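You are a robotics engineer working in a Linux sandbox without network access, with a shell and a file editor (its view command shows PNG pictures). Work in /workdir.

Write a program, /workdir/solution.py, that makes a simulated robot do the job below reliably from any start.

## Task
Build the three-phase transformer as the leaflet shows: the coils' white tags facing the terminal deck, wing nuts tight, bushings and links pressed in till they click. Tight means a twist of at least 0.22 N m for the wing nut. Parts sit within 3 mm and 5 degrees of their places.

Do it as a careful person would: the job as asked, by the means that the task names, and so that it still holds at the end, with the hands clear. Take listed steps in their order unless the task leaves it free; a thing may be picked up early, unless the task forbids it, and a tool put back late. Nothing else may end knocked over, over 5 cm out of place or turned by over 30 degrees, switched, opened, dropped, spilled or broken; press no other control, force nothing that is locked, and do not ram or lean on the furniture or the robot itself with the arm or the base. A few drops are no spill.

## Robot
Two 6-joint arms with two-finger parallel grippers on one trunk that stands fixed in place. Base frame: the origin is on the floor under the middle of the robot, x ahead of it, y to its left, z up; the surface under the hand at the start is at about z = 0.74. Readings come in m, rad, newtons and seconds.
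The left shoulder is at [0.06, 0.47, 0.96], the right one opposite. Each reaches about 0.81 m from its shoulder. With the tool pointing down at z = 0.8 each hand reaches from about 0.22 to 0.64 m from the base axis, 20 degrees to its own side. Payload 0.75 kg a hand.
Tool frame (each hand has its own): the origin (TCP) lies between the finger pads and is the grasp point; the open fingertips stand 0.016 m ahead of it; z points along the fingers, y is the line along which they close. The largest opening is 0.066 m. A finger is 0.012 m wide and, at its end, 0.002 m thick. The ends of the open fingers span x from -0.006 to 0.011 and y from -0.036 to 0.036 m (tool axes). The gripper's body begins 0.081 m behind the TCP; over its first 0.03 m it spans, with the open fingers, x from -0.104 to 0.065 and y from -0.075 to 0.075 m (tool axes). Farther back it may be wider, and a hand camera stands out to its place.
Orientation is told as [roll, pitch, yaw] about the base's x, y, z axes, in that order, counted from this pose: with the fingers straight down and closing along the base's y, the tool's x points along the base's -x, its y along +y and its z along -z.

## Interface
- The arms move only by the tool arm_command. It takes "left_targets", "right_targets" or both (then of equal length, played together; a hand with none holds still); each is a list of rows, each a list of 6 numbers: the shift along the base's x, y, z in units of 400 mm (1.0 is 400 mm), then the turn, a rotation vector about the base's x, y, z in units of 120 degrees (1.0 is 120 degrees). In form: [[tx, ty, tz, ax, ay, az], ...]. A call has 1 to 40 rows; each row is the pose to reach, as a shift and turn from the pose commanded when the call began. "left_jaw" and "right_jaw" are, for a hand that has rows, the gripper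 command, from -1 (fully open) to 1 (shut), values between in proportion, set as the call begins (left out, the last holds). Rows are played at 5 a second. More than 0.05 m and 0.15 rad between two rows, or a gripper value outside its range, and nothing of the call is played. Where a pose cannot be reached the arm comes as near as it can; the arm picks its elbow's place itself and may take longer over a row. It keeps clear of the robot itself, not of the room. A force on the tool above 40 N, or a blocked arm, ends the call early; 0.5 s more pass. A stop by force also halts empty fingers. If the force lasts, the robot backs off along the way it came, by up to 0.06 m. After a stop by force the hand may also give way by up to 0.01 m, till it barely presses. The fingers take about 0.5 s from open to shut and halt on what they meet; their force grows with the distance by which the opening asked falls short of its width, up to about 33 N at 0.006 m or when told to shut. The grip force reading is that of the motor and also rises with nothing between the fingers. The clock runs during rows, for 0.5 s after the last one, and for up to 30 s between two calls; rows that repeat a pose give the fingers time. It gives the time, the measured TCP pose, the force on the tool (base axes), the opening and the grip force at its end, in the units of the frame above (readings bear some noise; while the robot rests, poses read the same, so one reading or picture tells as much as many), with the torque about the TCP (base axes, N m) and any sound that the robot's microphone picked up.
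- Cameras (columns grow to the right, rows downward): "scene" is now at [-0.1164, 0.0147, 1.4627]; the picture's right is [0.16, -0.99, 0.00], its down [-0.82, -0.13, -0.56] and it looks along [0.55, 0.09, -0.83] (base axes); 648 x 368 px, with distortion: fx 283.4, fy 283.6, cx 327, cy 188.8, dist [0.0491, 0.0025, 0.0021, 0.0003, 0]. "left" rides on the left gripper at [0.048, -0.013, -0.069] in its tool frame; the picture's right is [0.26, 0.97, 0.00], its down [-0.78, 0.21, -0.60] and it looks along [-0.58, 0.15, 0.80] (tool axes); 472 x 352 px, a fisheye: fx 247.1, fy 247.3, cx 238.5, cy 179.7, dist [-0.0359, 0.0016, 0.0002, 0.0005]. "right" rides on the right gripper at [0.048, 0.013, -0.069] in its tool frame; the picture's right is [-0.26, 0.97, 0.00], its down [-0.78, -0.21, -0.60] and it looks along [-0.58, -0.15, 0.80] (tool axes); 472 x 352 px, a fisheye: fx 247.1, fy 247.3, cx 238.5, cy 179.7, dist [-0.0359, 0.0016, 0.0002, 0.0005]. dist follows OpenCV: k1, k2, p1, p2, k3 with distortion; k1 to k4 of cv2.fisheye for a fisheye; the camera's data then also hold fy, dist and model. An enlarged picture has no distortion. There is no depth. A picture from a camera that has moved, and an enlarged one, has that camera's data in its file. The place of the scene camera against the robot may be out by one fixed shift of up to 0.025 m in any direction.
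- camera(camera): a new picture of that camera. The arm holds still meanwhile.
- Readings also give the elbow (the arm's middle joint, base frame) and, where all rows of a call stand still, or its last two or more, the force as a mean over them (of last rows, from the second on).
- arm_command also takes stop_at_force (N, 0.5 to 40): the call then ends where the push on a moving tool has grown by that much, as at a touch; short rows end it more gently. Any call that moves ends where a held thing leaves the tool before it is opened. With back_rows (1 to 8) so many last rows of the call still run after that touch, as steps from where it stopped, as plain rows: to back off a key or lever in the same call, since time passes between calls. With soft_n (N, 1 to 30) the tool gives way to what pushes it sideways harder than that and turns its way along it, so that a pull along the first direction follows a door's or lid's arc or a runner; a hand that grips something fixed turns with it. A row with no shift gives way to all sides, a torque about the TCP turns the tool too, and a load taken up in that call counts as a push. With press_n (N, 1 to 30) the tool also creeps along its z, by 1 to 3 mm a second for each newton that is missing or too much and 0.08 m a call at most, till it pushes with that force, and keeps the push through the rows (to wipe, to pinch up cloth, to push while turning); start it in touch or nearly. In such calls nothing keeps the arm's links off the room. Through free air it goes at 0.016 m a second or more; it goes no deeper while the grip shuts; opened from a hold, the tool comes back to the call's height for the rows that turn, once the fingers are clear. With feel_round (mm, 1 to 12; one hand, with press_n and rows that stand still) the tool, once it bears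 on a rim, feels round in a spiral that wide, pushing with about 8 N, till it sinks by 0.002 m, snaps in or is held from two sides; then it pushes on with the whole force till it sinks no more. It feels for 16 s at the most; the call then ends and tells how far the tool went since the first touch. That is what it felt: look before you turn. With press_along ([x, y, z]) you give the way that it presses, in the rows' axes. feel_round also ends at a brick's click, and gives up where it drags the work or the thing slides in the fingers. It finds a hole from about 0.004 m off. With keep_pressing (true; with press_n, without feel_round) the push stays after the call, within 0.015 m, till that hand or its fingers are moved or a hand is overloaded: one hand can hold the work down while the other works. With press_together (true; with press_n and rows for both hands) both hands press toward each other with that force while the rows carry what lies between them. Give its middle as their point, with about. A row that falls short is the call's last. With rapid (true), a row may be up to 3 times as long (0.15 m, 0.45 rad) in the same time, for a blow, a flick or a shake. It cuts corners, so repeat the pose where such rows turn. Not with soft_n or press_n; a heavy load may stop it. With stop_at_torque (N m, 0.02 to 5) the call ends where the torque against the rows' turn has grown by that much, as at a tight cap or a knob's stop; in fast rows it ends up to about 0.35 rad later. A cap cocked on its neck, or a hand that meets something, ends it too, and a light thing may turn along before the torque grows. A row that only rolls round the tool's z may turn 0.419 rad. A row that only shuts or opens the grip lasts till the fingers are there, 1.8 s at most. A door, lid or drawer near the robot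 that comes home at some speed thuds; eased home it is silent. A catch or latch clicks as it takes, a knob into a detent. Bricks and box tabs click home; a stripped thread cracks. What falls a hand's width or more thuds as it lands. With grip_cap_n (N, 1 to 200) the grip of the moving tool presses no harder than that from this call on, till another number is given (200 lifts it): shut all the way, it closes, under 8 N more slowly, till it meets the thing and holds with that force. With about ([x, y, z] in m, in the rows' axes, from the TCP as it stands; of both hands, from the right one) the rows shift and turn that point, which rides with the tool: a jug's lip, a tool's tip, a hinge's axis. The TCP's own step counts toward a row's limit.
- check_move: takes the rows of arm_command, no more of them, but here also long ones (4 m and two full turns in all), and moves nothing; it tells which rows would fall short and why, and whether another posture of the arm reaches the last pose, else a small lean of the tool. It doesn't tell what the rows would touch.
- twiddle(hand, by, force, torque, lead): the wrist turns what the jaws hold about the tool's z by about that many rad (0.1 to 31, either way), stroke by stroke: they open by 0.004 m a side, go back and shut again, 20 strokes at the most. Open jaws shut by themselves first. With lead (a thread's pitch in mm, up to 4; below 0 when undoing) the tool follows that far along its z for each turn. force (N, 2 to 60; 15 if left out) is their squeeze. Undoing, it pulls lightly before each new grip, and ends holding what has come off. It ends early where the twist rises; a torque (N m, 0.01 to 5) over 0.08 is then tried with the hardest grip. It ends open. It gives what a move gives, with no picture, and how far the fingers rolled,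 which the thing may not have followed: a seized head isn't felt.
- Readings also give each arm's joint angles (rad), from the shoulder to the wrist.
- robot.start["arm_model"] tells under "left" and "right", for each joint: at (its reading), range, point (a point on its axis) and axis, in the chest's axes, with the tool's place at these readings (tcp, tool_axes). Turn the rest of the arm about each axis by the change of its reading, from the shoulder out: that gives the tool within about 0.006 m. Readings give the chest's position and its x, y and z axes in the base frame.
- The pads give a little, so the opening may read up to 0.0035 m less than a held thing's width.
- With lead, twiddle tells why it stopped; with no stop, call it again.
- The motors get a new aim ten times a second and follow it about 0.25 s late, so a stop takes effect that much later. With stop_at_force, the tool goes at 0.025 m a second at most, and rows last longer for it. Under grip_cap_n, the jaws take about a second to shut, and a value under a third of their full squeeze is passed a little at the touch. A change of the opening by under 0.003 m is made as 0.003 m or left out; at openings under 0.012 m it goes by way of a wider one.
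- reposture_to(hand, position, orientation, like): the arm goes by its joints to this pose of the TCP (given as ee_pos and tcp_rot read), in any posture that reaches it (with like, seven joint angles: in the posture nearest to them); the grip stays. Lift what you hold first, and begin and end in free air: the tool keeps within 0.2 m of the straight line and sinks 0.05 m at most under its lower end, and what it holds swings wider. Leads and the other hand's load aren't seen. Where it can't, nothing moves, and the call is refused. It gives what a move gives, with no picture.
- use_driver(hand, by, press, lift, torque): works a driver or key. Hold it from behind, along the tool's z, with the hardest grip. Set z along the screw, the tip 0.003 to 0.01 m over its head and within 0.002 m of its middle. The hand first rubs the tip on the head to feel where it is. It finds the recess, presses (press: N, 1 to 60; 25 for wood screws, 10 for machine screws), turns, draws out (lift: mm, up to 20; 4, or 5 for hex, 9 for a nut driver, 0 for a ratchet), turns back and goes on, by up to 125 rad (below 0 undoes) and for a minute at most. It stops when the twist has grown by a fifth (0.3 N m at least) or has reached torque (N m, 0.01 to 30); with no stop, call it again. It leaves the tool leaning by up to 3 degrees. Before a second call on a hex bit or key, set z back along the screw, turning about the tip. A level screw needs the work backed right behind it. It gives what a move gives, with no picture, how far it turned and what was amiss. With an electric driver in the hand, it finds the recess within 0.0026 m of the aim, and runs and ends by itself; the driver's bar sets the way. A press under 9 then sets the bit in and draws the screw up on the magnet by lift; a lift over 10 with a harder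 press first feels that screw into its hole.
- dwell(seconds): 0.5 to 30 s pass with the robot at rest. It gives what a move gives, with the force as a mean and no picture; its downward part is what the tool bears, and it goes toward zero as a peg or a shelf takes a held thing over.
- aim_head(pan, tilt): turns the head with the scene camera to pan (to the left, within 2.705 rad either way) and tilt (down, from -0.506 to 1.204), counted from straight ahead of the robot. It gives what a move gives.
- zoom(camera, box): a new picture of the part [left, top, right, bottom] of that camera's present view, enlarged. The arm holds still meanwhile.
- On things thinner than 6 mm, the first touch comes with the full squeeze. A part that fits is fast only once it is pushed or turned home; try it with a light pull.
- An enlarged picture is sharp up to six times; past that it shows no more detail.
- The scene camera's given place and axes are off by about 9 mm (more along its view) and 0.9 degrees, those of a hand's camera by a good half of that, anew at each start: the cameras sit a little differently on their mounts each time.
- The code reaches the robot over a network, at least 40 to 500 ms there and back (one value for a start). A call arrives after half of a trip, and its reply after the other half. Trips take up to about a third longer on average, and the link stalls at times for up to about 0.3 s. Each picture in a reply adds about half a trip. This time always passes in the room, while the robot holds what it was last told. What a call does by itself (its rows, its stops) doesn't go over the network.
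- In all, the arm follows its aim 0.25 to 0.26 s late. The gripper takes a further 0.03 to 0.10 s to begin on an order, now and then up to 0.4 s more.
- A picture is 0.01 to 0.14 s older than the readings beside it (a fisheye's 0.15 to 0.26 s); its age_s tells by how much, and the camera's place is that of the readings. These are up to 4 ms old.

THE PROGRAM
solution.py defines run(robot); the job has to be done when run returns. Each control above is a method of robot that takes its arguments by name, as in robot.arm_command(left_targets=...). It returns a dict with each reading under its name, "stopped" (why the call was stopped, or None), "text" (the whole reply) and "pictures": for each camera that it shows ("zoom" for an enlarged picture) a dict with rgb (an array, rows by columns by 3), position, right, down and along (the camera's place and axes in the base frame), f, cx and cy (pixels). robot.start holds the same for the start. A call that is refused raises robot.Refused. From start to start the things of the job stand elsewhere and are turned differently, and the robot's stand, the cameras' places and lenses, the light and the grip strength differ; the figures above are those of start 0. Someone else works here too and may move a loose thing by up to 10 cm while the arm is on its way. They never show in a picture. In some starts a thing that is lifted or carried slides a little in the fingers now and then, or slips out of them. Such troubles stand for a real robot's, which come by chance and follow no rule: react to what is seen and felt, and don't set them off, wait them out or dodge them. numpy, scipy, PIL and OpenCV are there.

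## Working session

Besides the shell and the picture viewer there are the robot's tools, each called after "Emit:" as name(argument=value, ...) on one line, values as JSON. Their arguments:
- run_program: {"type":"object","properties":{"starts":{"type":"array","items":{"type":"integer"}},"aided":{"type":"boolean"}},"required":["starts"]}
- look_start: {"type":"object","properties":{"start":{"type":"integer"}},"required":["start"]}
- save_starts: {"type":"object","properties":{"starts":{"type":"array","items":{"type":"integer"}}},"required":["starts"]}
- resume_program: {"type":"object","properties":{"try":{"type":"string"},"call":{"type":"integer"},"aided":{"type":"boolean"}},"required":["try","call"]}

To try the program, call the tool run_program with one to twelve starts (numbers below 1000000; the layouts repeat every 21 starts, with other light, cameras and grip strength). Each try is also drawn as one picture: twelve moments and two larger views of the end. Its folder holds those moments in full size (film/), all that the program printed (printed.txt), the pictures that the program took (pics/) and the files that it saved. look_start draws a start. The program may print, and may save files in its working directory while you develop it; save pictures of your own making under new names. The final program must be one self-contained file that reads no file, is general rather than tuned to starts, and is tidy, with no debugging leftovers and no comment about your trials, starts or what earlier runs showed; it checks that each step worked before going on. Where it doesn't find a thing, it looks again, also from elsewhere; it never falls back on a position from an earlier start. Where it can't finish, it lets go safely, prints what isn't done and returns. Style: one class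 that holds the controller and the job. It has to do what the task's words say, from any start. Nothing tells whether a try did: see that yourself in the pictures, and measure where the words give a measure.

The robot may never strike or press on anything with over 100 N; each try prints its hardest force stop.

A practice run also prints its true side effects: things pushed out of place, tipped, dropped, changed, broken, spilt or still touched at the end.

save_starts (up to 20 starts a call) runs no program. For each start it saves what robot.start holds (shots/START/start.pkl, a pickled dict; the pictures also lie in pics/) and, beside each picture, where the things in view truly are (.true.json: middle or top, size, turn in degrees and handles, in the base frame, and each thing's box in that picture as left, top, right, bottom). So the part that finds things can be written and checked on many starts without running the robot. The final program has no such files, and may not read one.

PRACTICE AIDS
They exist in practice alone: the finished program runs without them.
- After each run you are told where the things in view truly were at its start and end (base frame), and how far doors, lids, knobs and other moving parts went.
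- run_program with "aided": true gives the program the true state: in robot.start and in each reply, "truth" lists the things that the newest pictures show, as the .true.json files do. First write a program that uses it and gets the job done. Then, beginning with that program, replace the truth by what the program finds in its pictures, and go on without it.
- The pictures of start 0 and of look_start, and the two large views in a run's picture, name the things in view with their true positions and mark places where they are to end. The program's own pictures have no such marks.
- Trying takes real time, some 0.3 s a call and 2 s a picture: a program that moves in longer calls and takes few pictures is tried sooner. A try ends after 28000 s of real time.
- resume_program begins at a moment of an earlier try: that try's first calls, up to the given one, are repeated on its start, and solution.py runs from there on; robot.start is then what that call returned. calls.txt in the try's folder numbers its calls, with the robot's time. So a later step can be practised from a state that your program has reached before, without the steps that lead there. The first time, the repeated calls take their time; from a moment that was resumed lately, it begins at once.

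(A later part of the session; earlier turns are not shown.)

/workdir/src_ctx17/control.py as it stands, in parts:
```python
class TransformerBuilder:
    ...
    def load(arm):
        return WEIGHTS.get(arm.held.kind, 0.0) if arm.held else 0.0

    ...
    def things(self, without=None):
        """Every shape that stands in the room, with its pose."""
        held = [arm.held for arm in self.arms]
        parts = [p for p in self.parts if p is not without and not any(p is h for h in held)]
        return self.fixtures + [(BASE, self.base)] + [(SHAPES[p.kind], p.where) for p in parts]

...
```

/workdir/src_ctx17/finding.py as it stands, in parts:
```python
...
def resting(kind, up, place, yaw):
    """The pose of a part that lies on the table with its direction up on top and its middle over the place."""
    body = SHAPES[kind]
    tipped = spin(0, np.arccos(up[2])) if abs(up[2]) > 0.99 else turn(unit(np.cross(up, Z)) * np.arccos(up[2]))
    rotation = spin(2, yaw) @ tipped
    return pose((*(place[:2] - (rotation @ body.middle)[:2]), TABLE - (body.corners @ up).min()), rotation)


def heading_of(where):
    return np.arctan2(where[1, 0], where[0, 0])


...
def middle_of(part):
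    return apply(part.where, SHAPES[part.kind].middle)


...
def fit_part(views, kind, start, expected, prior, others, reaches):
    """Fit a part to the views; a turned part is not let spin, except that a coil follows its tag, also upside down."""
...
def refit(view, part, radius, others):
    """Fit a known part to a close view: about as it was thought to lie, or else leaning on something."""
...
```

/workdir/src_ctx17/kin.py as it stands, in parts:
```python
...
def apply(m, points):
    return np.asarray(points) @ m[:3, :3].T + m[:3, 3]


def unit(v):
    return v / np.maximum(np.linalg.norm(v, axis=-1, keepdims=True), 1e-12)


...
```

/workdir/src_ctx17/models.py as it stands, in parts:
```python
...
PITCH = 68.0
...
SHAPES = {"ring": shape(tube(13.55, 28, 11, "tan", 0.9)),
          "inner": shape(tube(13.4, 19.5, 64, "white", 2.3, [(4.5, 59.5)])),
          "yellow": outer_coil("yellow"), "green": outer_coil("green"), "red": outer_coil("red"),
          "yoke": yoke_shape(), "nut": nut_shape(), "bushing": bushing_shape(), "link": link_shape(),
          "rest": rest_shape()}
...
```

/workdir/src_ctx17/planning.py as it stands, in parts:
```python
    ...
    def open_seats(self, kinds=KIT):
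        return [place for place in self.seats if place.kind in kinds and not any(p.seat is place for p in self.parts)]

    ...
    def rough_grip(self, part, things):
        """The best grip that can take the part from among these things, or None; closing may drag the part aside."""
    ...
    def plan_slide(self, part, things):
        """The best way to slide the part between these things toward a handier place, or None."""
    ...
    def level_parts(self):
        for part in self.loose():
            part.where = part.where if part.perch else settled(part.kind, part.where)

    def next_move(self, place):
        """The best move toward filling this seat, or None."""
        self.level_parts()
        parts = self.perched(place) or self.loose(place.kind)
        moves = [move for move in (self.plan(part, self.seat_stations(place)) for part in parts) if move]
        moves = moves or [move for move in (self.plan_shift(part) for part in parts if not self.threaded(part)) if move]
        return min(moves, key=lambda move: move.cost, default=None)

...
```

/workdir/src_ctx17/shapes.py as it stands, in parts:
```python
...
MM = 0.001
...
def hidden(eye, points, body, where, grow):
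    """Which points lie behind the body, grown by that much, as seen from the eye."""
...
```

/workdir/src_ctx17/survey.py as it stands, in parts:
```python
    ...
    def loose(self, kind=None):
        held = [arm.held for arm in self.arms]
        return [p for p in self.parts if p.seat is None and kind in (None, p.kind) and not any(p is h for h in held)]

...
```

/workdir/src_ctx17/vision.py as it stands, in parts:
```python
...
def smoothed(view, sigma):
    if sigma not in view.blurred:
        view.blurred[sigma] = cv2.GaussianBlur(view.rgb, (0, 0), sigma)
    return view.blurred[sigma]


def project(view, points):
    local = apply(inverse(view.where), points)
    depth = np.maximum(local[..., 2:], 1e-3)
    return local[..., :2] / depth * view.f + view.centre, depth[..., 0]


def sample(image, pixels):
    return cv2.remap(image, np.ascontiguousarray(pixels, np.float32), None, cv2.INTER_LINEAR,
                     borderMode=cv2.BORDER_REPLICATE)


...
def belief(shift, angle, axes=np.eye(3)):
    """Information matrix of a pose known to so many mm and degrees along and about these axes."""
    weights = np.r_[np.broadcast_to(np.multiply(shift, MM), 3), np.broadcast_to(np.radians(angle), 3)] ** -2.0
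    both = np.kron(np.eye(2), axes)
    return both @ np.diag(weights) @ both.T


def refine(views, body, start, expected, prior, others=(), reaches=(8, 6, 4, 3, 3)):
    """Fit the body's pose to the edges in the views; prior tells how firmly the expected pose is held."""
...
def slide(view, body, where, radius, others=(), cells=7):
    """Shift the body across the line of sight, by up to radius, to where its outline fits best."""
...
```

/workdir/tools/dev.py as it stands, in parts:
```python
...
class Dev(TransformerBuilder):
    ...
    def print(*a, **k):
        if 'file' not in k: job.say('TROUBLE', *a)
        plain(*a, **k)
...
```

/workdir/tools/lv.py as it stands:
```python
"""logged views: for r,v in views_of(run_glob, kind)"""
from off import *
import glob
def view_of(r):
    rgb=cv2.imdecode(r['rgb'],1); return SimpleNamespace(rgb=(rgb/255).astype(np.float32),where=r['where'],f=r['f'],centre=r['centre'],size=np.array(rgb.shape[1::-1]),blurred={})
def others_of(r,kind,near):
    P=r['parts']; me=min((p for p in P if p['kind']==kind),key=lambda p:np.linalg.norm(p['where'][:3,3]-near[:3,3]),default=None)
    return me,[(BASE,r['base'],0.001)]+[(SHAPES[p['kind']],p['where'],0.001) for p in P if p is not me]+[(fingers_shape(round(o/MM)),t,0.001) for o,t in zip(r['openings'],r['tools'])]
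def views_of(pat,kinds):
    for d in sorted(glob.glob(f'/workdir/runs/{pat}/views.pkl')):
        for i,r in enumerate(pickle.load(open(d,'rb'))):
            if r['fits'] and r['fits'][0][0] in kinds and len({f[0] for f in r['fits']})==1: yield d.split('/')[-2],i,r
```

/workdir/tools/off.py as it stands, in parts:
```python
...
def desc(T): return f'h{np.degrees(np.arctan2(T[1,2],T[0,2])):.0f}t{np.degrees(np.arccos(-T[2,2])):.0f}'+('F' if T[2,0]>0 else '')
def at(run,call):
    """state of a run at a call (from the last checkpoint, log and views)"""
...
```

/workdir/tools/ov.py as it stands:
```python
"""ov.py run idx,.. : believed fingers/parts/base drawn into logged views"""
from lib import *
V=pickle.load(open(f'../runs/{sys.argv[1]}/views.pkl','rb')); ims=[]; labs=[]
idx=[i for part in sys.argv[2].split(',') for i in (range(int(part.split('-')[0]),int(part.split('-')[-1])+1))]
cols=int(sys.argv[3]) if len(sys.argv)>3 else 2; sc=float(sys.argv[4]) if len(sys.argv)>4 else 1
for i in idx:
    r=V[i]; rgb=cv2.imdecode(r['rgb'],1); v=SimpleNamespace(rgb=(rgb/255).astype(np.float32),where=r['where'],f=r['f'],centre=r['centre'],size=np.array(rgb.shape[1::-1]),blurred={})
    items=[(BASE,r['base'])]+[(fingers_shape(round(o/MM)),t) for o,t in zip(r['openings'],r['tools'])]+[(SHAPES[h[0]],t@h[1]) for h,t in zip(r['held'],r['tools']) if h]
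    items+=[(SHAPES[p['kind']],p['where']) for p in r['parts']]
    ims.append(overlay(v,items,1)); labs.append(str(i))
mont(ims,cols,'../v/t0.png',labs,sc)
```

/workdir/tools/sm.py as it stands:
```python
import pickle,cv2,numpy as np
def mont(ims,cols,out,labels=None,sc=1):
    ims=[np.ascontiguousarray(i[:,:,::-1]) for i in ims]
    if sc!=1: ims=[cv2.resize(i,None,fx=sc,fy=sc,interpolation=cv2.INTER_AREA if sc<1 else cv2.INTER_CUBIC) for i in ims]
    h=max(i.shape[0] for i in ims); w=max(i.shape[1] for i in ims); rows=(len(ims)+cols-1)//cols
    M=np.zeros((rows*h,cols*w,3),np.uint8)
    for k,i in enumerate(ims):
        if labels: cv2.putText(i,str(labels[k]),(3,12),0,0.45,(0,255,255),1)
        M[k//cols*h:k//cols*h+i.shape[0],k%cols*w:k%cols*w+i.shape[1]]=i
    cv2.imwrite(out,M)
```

View /workdir/v/t0.png

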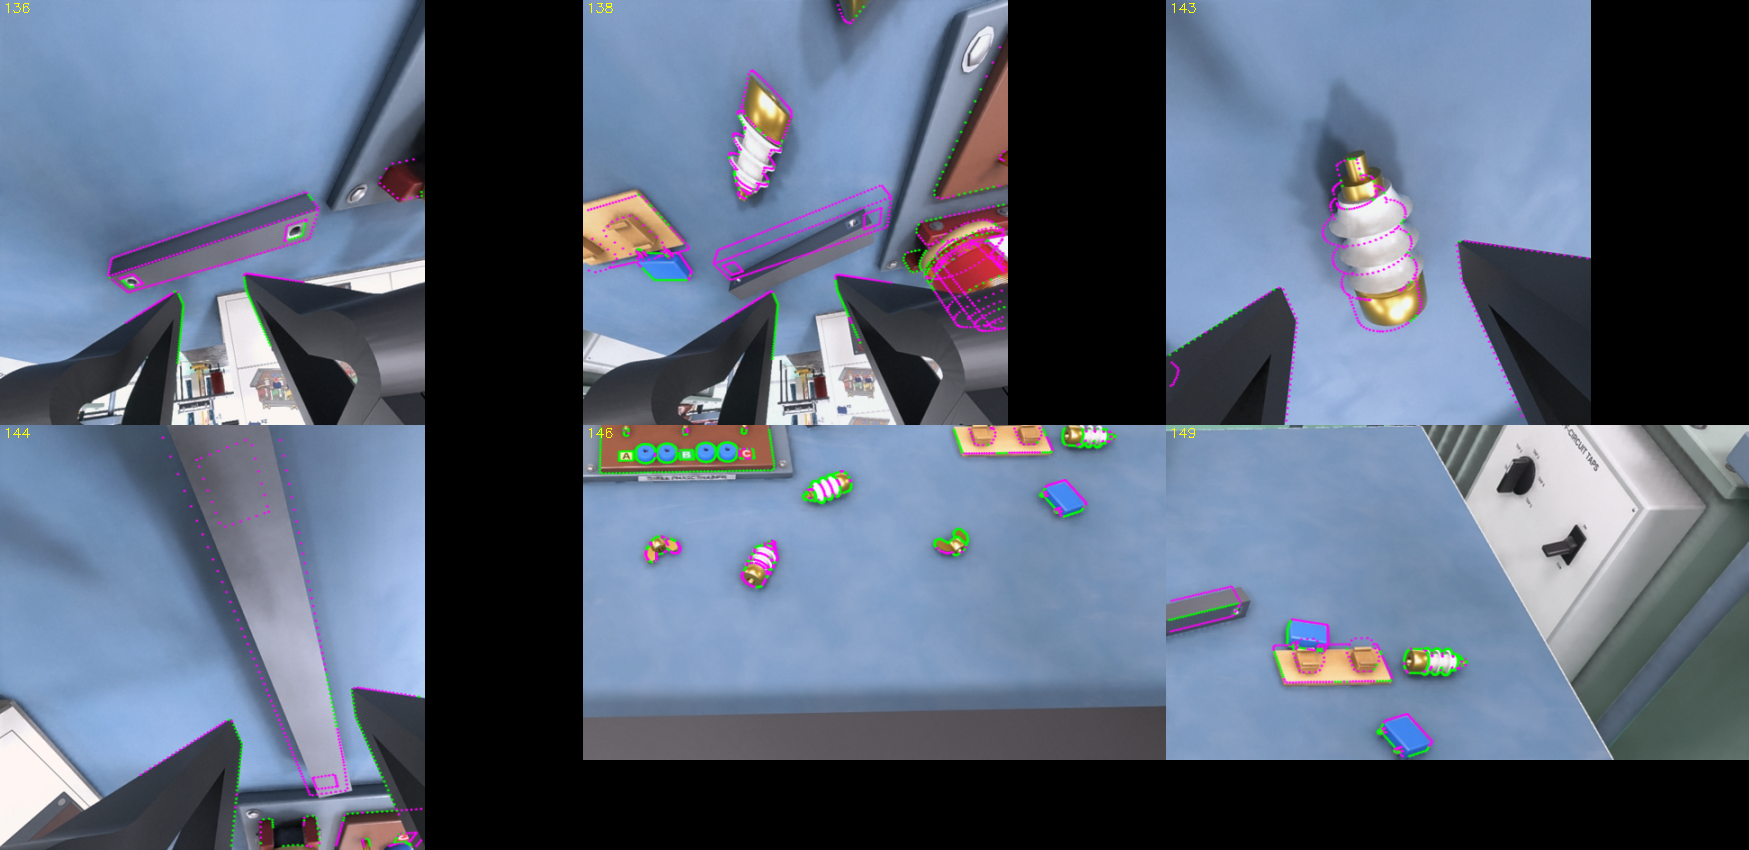

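```bash
cd /workdir/tools && cat > s9.py <<'EOF'
from off import *
import lv
s=at('039_start109',467)
V=pickle.load(open('/workdir/runs/039_start109/views.pkl','rb'))
w=[p['where'] for p in V[152]['parts'] if p['kind']=='yoke'][0]
p=s.loose('yoke')[0]; print(w.round(3))
def show(m): return m and (m.part.kind,m.arm.hand,getattr(m,'way','lift'),round(m.cost,1),desc(m.take),(m.take[:3,3]*1000).round(),round(m.width*1000),None if m.stroke is None else (m.stroke*1000).round(), m.end[:3,3].round(3) if m.stroke is None else '')
for name,where in (('as fitted',w),('side',resting('yoke',Y,apply(w,SHAPES['yoke'].middle),heading_of(w)))):
    p.where=where; s.level_parts(); t=time.process_time(); print(name,middle_of(p),p.where[2,:3])
    print('  rough',show(s.rough_grip(p,s.things(p))) if 0 else (lambda m:m and (round(m.cost,1),desc(m.take),m.width))(s.rough_grip(p,s.things(p))))
    print('  slide',show(s.plan_slide(p,s.things(p))))
    print('  next',show(s.next_move(s.open_seats()[0])),'%.0fs'%(time.process_time()-t),flush=True)
for i in (138,144):
    r=V[i]; v=lv.view_of(r); me,others=lv.others_of(r,'yoke',w)
    print(i,[ (round(f[2],2),np.degrees(np.arcsin(f[1][2,1])).round()) for f in r['fits']])
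    lie=resting('yoke',Y,apply(w,SHAPES['yoke'].middle),heading_of(w))
    f=refit(v,SimpleNamespace(kind='yoke',where=lie,perch=None),0.025,others); print('  side fit',round(f.score,2),f.count,middle_of(f),f.where[2,:3])
    lie=resting('yoke',Z,apply(w,SHAPES['yoke'].middle),heading_of(w))
    f=refit(v,SimpleNamespace(kind='yoke',where=lie,perch=1),0.025,others); print('  upright fit',round(f.score,2),f.count,middle_of(f),f.where[2,:3])
EOF
python s9.py 2>&1 | cut -c1-400
```

```text
[[-0.273 -0.199  0.941  0.602]
 [ 0.962 -0.049  0.268 -0.246]
 [-0.007  0.979  0.205  0.752]
 [ 0.     0.     0.     1.   ]]
as fitted [ 0.611 -0.243  0.754] [-0.007  0.979  0.205]
  rough None
  slide None
  next None 4s
side [ 0.611 -0.243  0.752] [0. 1. 0.]
  rough None
  slide ('yoke', 'right', 'press', np.float64(4.2), 'h7t16F', array([ 610., -244.,  782.]), 38, array([-77., -21.,   0.]), '')
  next ('yoke', 'right', 'press', np.float64(4.2), 'h-3t6F', array([ 612., -243.,  782.]), 16, array([-77., -21.,   0.]), '') 5s
138 [(np.float64(0.15), np.float64(-0.0)), (np.float64(0.42), np.float64(0.0)), (np.float64(0.38), np.float64(0.0)), (np.float64(0.37), np.float64(0.0)), (np.float64(0.07), np.float64(-0.0)), (np.float64(0.42), np.float64(0.0)), (np.float64(0.42), np.float64(0.0)), (np.float64(0.43), np.float64(0.0)), (np.float64(0.54), np.float64(5.0)), (np.float64(0.54), np.float64(5.0)), (np.float64(0.54), np.f
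  side fit 0.73 192 [ 0.613 -0.255  0.753] [-0.006  1.     0.   ]
  upright fit 0.55 244 [ 0.614 -0.254  0.752] [-0.031  0.081  0.996]
144 [(np.float64(0.35), np.float64(5.0)), (np.float64(0.35), np.float64(5.0)), (np.float64(0.34), np.float64(5.0)), (np.float64(0.33), np.float64(5.0)), (np.float64(0.34), np.float64(5.0)), (np.float64(0.33), np.float64(5.0)), (np.float64(0.34), np.float64(5.0)), (np.float64(0.33), np.float64(5.0)), (np.float64(0.36), np.float64(6.0)), (np.float64(0.38), np.float64(3.0)), (np.float64(0.35), np.flo
  side fit 0.99 113 [ 0.613 -0.255  0.753] [-0.01   1.     0.003]
  upright fit 0.36 198 [ 0.609 -0.244  0.749] [-0.031  0.001  1.   ]
```

```bash
cd /workdir/tools; cat > s22.py <<'EOF'
from lv import *
n=0
for run,i,r in views_of('03[1-9]*',['yoke']):
    if r['camera']=='scene' or any(r['held']): continue
    best=max(r['fits'],key=lambda f:f[2]); w=best[1]; v=view_of(r); me,others=others_of(r,'yoke',w)
    if me is None or w[2,3]>0.765: continue
    m=apply(w,SHAPES['yoke'].middle); out=[]
    for up,h in ((Z,0),(Y,0),(Y,np.pi)):
        lie=resting('yoke',up,m,heading_of(w)+h); body=SHAPES['yoke']
        f=max((refine([v],body,st,lie,belief((8,8,0.3),(0.1,0.1,15)),others,(24,16,12,8,6)) for st in (lie,slide(v,body,lie,0.015,others)[0])),key=lambda f:f.score)
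        f=fit_part([v],'yoke',f.where,lie,belief((8,8,2),(2,2,15)),others,(6,4,3,3)); out.append(f)
    print(run[:3]+run[9:],i,'up' if abs(w[2,2])>0.7 else 'SIDE',' '.join(f'{f.score:.2f}/{f.support:.0f}' for f in out),'<<<' if max(out[1].score,out[2].score)>out[0].score+0.05 else '',flush=True)
EOF
timeout 560 python s22.py > /tmp/s22.txt 2>&1; wc -l /tmp/s22.txt; grep -c '<<<' /tmp/s22.txt; grep '<<<\|SIDE' /tmp/s22.txt | head -70 | paste - - | cut -c1-160
```

```text
276 /tmp/s22.txt
53
03127 121 up 0.78/183 0.84/155 0.67/159 <<<	03127 129 up 0.86/122 0.96/90 0.96/90 <<<
03127 132 up 0.87/119 0.97/88 0.97/88 <<<	0317 123 up 0.73/144 0.78/113 0.62/123 <<<
03210 142 up 0.85/121 0.93/86 0.93/86 <<<	03210 144 up 0.86/122 0.92/87 0.90/90 <<<
03210 145 up 0.86/108 0.94/82 0.91/85 <<<	03212 102 up 0.89/128 0.98/91 0.97/97 <<<
03212 103 up 0.87/108 0.98/83 0.97/89 <<<	03212 106 up 0.63/125 0.73/102 0.73/102 <<<
03213 113 up 0.80/126 0.95/94 0.93/99 <<<	03213 115 up 0.83/147 0.91/121 0.94/100 <<<
03213 116 up 0.83/129 0.97/104 0.98/95 <<<	03221 147 up 0.63/126 0.69/112 0.61/119 <<<
03225 132 up 0.67/132 0.62/122 0.73/105 <<<	03314 166 up 0.47/94 0.56/93 0.45/95 <<<
03314 167 up 0.39/76 0.62/91 0.54/107 <<<	03315 136 up 0.88/122 0.93/100 0.84/112 <<<
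03316 104 up 0.72/114 0.85/99 0.75/105 <<<	03318 140 up 0.88/120 0.99/90 0.85/92 <<<
03318 142 up 0.85/150 0.94/99 0.79/119 <<<	03318 143 up 0.86/125 0.98/93 0.96/99 <<<
03320 142 up 0.85/141 0.94/95 0.62/129 <<<	03632 164 up 0.85/112 0.94/86 0.92/96 <<<
03632 169 up 0.86/131 0.96/107 0.98/95 <<<	03640 172 up 0.90/109 0.96/81 0.96/86 <<<
03640 173 up 0.86/97 0.96/73 0.95/84 <<<	03640 175 up 0.88/131 0.96/91 0.96/98 <<<
03640 176 up 0.87/122 0.96/88 0.94/93 <<<	03640 178 up 0.89/133 0.97/94 0.97/104 <<<
03640 179 up 0.89/125 0.99/91 0.98/96 <<<	038103 451 up 0.88/132 0.97/94 0.61/84 <<<
038103 452 up 0.87/121 0.76/106 0.93/100 <<<	03860 209 up 0.57/88 0.76/100 0.74/109 <<<
03860 212 up 0.72/118 0.78/92 0.63/100 <<<	039108 127 up 0.84/116 0.91/97 0.71/95 <<<
039109 138 SIDE 0.55/133 0.73/141 0.68/165 <<<	039109 144 SIDE 0.34/68 0.99/112 0.88/122 <<<
039110 135 up 0.86/133 0.93/92 0.57/73 <<<	039113 146 up 0.61/145 0.80/149 0.68/161 <<<
039113 147 up 0.41/54 0.96/107 0.84/108 <<<	039113 149 up 0.42/52 0.96/105 0.91/124 <<<
039113 151 SIDE 0.55/135 0.76/146 0.65/160 <<<	039113 152 SIDE 0.56/135 0.78/146 0.64/155 <<<
039113 153 SIDE 0.76/164 0.63/113 0.34/76 	039113 154 SIDE 0.87/166 0.68/130 0.57/140 
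039113 155 SIDE 0.83/146 0.63/121 0.57/86 	039113 164 SIDE 0.77/187 0.63/121 0.52/126 
039113 166 SIDE 0.69/170 0.45/86 0.38/92 	039113 169 SIDE 0.64/115 0.67/103 0.59/110 
039113 170 SIDE 0.53/88 0.68/103 0.61/108 <<<	039113 171 SIDE 0.68/167 0.65/126 0.57/139 
039113 172 SIDE 0.62/152 0.68/131 0.59/144 <<<	039113 182 up 0.86/126 0.57/60 0.93/94 <<<
039115 124 up 0.84/122 0.94/90 0.93/94 <<<	039115 127 up 0.87/116 0.97/88 0.95/95 <<<
039116 215 up 0.27/62 0.47/79 0.40/88 <<<	039116 218 up 0.58/122 0.70/118 0.60/127 <<<
039116 220 up 0.60/120 0.69/113 0.60/120 <<<	039116 227 up 0.44/91 0.47/75 0.54/106 <<<
039116 331 SIDE 0.22/46 0.24/49 0.23/60 	
```

```bash
cd /workdir && ls runs/039_start113 | grep -v ckpt | head; grep -h "MOVE yoke\|TROUBLE" runs/039_start113/say.txt | cut -c1-170; cd tools; python ov.py 039_start113 146,147,150,151,152,153,154,155,156,164,166,169 4 0.7 2>&1 | tail -3
```

```text
calls.txt
film
film.png
log.pkl
pics
printed.txt
say.txt
solution.py
views.pkl
[134 v50 316s] TROUBLE link: the part slipped out of the fingers
[437 v140 881s] MOVE yoke right slide press 4.3 [ 729. -290.  751.] h19t36 [-80.   0.   0.] w36
[460 v143 921s] MOVE yoke right slide press 4.0 [ 653. -296.  751.] h37t18 [-80.   0.   0.] w45
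[481 v146 950s] MOVE yoke right slide tow 1.8 [ 607. -300.  753.] h-74t5F [-97. -26.   0.] w24
[484 v147 956s] TROUBLE look round yoke
[485 v148 956s] MOVE yoke right slide tow 1.8 [ 608. -302.  751.] h-73t5F [-97. -26.   0.] w24
[488 v149 969s] TROUBLE look round yoke
[489 v150 969s] MOVE yoke right slide press 4.1 [ 606. -299.  752.] h18t10 [-80.   0.   0.] w41
[509 v153 1014s] MOVE yoke right rough 1.7 [ 558. -298.  758.] h82t49F h123t58F [273. -40. 764.] w21 a0 M12.0/12.2
[516 v155 1027s] TROUBLE yoke: the grip is not sound
[527 v163 1035s] MOVE yoke right slide press 3.7 [ 560. -298.  761.] h-2t15 [-40. -69.   0.] w40
[530 v164 1048s] MOVE yoke right slide press 3.8 [ 557. -308.  761.] h0t0 [-35. -61.   0.] w44
[543 v167 1068s] MOVE yoke right rough 1.3 [ 558. -312.  769.] h78t27 h149t49 [ 293. -140.  764.] w21 a0 M12.0/12.2
[546 v168 1076s] MOVE yoke right rough 1.5 [ 560. -328.  765.] h9t23F h-180t29F [ 293. -140.  764.] w24 a0 M11.4/12.2
[551 v170 1089s] MOVE yoke right rough 1.4 [ 561. -295.  759.] h61t38F h148t41F [ 312. -143.  763.] w21 a0 M11.6/12.2
[558 v172 1101s] TROUBLE yoke: the grip is not sound
[569 v180 1108s] MOVE yoke right slide tow 2.1 [ 576. -301.  751.] h-91t5F [-57. -57.   0.] w24
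[594 v183 1167s] MOVE yoke right seat d19 L5 10.9 [ 520. -357.  751.] h89t55 h87t55 [567.  20. 871.] w24 a0 M11.2/12.2
[628 v195 1219s] TROUBLE nut: the part slipped out of the fingers
[893 v237 1652s] TROUBLE nut: the part slipped out of the fingers
[1266 v299 2264s] TROUBLE link: the part slipped out of the fingers
[1336 v328 2385s] TROUBLE The transformer is built.
```

View /workdir/v/t0.png

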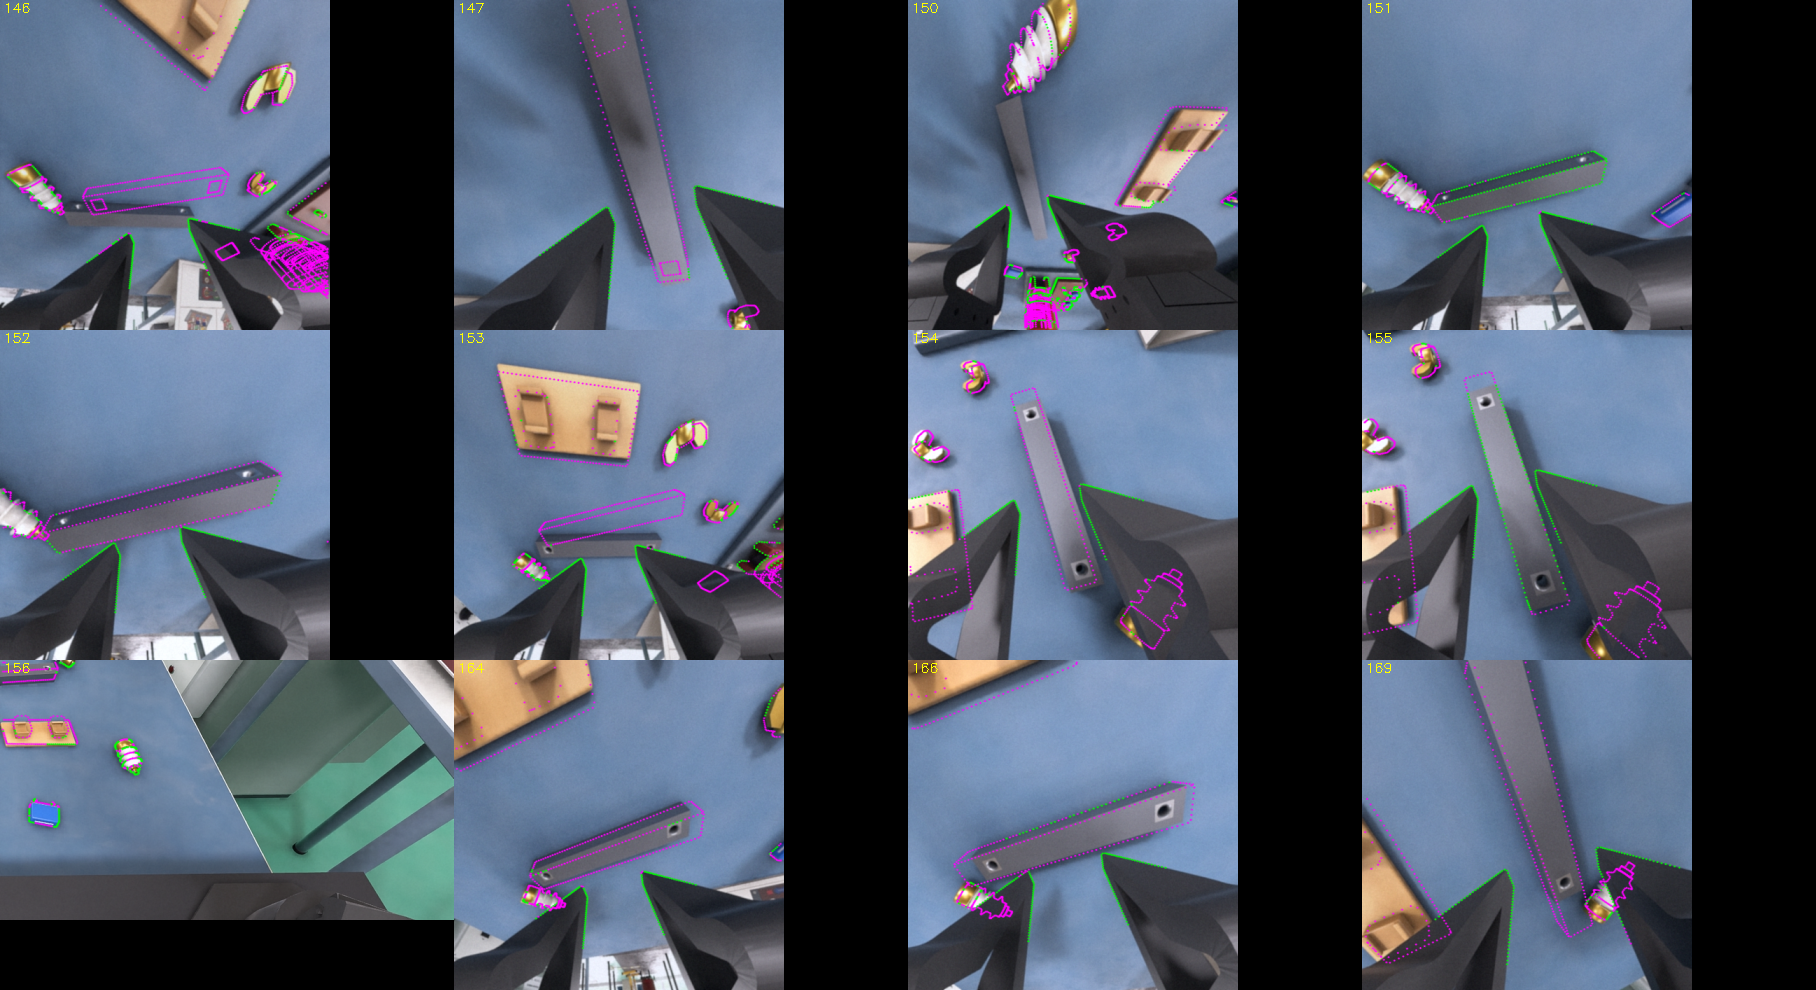

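```bash
cd /workdir/tools && cat > s22.py <<'EOF'
from lv import *
def blotch(view, where, others):
    top=resting('yoke',Z,apply(where,SHAPES['yoke'].middle),heading_of(where)); top[2,3]+=0.003*(abs(where[2,2])<0.7)
    out=[]
    for end in (-PITCH,PITCH):
        points=apply(top,np.array(list(product(end+np.arange(-5,6),np.arange(-5,6),[21.0])))*MM)
        pixels,depth=project(view,points); eye=view.where[:3,3]
        seen=((pixels>1)&(pixels<view.size-2)).all(1)&(depth>0.015)&(unit(eye-points)[:,2]>0.3)
        for b,p,g in others: seen&=~hidden(eye,points,b,p,g+0.002)
        light=sample(smoothed(view,0.7),pixels[None])[0].mean(1)
        if seen.mean()>0.8: out.append(np.ptp(light[seen])/(light[seen].max()+0.05))
    return out
for run,i,r in views_of('03[1-9]*',['yoke']):
    if r['camera']=='scene' or any(r['held']): continue
    best=max(r['fits'],key=lambda f:f[2]); w=best[1]; v=view_of(r); me,others=others_of(r,'yoke',w)
    if me is None or w[2,3]>0.775: continue
    m=apply(w,SHAPES['yoke'].middle); out=[]
    for up in (Z,Y):
        lie=resting('yoke',up,m,heading_of(w)); body=SHAPES['yoke']
        f=max((refine([v],body,st,lie,belief((8,8,0.3),(0.1,0.1,15)),others,(24,16,12,8,6)) for st in (lie,slide(v,body,lie,0.015,others)[0])),key=lambda f:f.score)
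        f=fit_part([v],'yoke',f.where,lie,belief((8,8,2),(2,2,15)),others,(6,4,3,3)); out.append(f)
    b=[blotch(v,f.where,others) for f in out]
    print(run[:3]+run[9:],i,' '.join(f'{f.score:.2f}' for f in out),np.round(b[0],2),np.round(b[1],2),'LOW' if b[1] and max(b[1])<0.5 else 'none' if not b[1] else '',flush=True)
EOF
timeout 560 python s22.py > /tmp/s22.txt 2>&1; wc -l /tmp/s22.txt; grep -c none /tmp/s22.txt; grep 'LOW' /tmp/s22.txt | head -50 | cut -c1-100; grep "^039113\|^039109" /tmp/s22.txt | grep -v LOW | cut -c1-70 | paste - -
```

```text
279 /tmp/s22.txt
21
03127 27 0.80 0.77 [0.69 0.74] [0.44 0.45] LOW
03127 131 0.86 0.73 [0.94 0.88] [0.21 0.09] LOW
03127 134 0.69 0.63 [0.53] [0.49] LOW
0317 126 0.64 0.65 [0.72] [0.3] LOW
03210 142 0.85 0.93 [0.56] [0.3] LOW
03210 144 0.86 0.92 [0.86] [0.49] LOW
03210 146 0.82 0.68 [0.92 0.86] [0.11 0.08] LOW
03213 113 0.80 0.95 [0.94 0.54] [0.19] LOW
03225 125 0.80 0.44 [0.74 0.84] [0.36 0.43] LOW
03225 126 0.81 0.43 [0.72 0.78] [0.38 0.38] LOW
03225 128 0.82 0.45 [0.75 0.87] [0.35 0.45] LOW
03225 129 0.85 0.46 [0.73 0.83] [0.42 0.36] LOW
03316 106 0.65 0.68 [0.54] [0.23] LOW
03318 139 0.87 0.78 [0.92 0.89] [0.07 0.08] LOW
03318 140 0.88 0.99 [0.9] [0.43] LOW
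03639 195 0.73 0.72 [0.81] [0.42] LOW
03642 223 0.65 0.61 [0.77] [0.48] LOW
039105 179 0.68 0.66 [0.8] [0.35] LOW
039106 138 0.53 0.56 [0.51] [0.11] LOW
039108 131 0.82 0.60 [0.94 0.86] [0.26 0.17] LOW
039108 139 0.66 0.69 [0.68] [0.39] LOW
039109 138 0.55 0.73 [0.04 0.05] [0.04 0.05] LOW
039109 144 0.34 0.99 [0.2  0.62] [0.23 0.07] LOW
039110 136 0.71 0.59 [0.64] [0.3] LOW
039112 121 0.64 0.66 [0.87 0.38] [0.42 0.31] LOW
039112 124 0.59 0.64 [0.56] [0.28] LOW
039113 146 0.61 0.80 [0.07 0.05] [0.07] LOW
039113 147 0.41 0.96 [0.07] [0.14 0.05] LOW
039113 149 0.42 0.96 [0.08] [0.08 0.07] LOW
039113 151 0.55 0.76 [0.06 0.06] [0.05 0.05] LOW
039113 152 0.56 0.78 [0.07 0.05] [0.07 0.05] LOW
039114 114 0.82 0.58 [0.92 0.74] [0.15 0.21] LOW
039115 124 0.84 0.94 [0.7] [0.26] LOW
039116 215 0.27 0.47 [0.08 0.07] [0.08 0.07] LOW
039116 331 0.22 0.24 [0.55] [0.48] LOW
039109 128 0.75 0.72 [0.66 0.76] [0.65 0.75] 	039109 129 0.75 0.71 [0.67 0.75] [0.68 0.75] 
039109 130 0.72 0.63 [0.66 0.72] [0.66 0.72] 	039109 136 0.73 0.66 [0.66 0.83] [0.65 0.82] 
039109 137 0.70 0.67 [0.68 0.81] [0.68 0.8 ] 	039113 141 0.76 0.75 [0.4  0.72] [0.43 0.72] 
039113 142 0.73 0.73 [0.44 0.73] [0.42 0.68] 	039113 143 0.80 0.78 [0.48 0.76] [0.47 0.76] 
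039113 144 0.78 0.71 [0.8  0.84] [0.78 0.8 ] 	039113 145 0.77 0.70 [0.82 0.82] [0.82 0.81] 
039113 153 0.76 0.63 [0.74] [0.74] 	039113 154 0.87 0.68 [0.9  0.88] [0.9  0.88] 
039113 155 0.83 0.63 [0.88 0.88] [0.88 0.81] 	039113 164 0.77 0.63 [0.72 0.85] [0.72 0.81] 
039113 165 0.70 0.64 [0.83 0.87] [0.83 0.85] 	039113 166 0.69 0.45 [0.84 0.87] [0.84 0.87] 
039113 167 0.72 0.65 [0.76 0.85] [0.76 0.84] 	039113 168 0.57 0.59 [0.61 0.19] [0.84 0.58] 
039113 169 0.64 0.67 [0.84] [0.81] 	039113 170 0.53 0.68 [0.11] [0.85] 
039113 171 0.68 0.65 [0.8  0.88] [0.79 0.87] 	039113 172 0.62 0.68 [0.85 0.89] [0.83 0.88] 
039113 181 0.86 0.69 [0.9  0.87] [0.88] 	039113 182 0.86 0.57 [0.8] [0.8] 
039113 183 0.84 0.56 [0.92 0.88] [0.92 0.88] 	039113 184 0.57 0.49 [0.57] [] none
039113 185 0.68 0.69 [] [] none	
```

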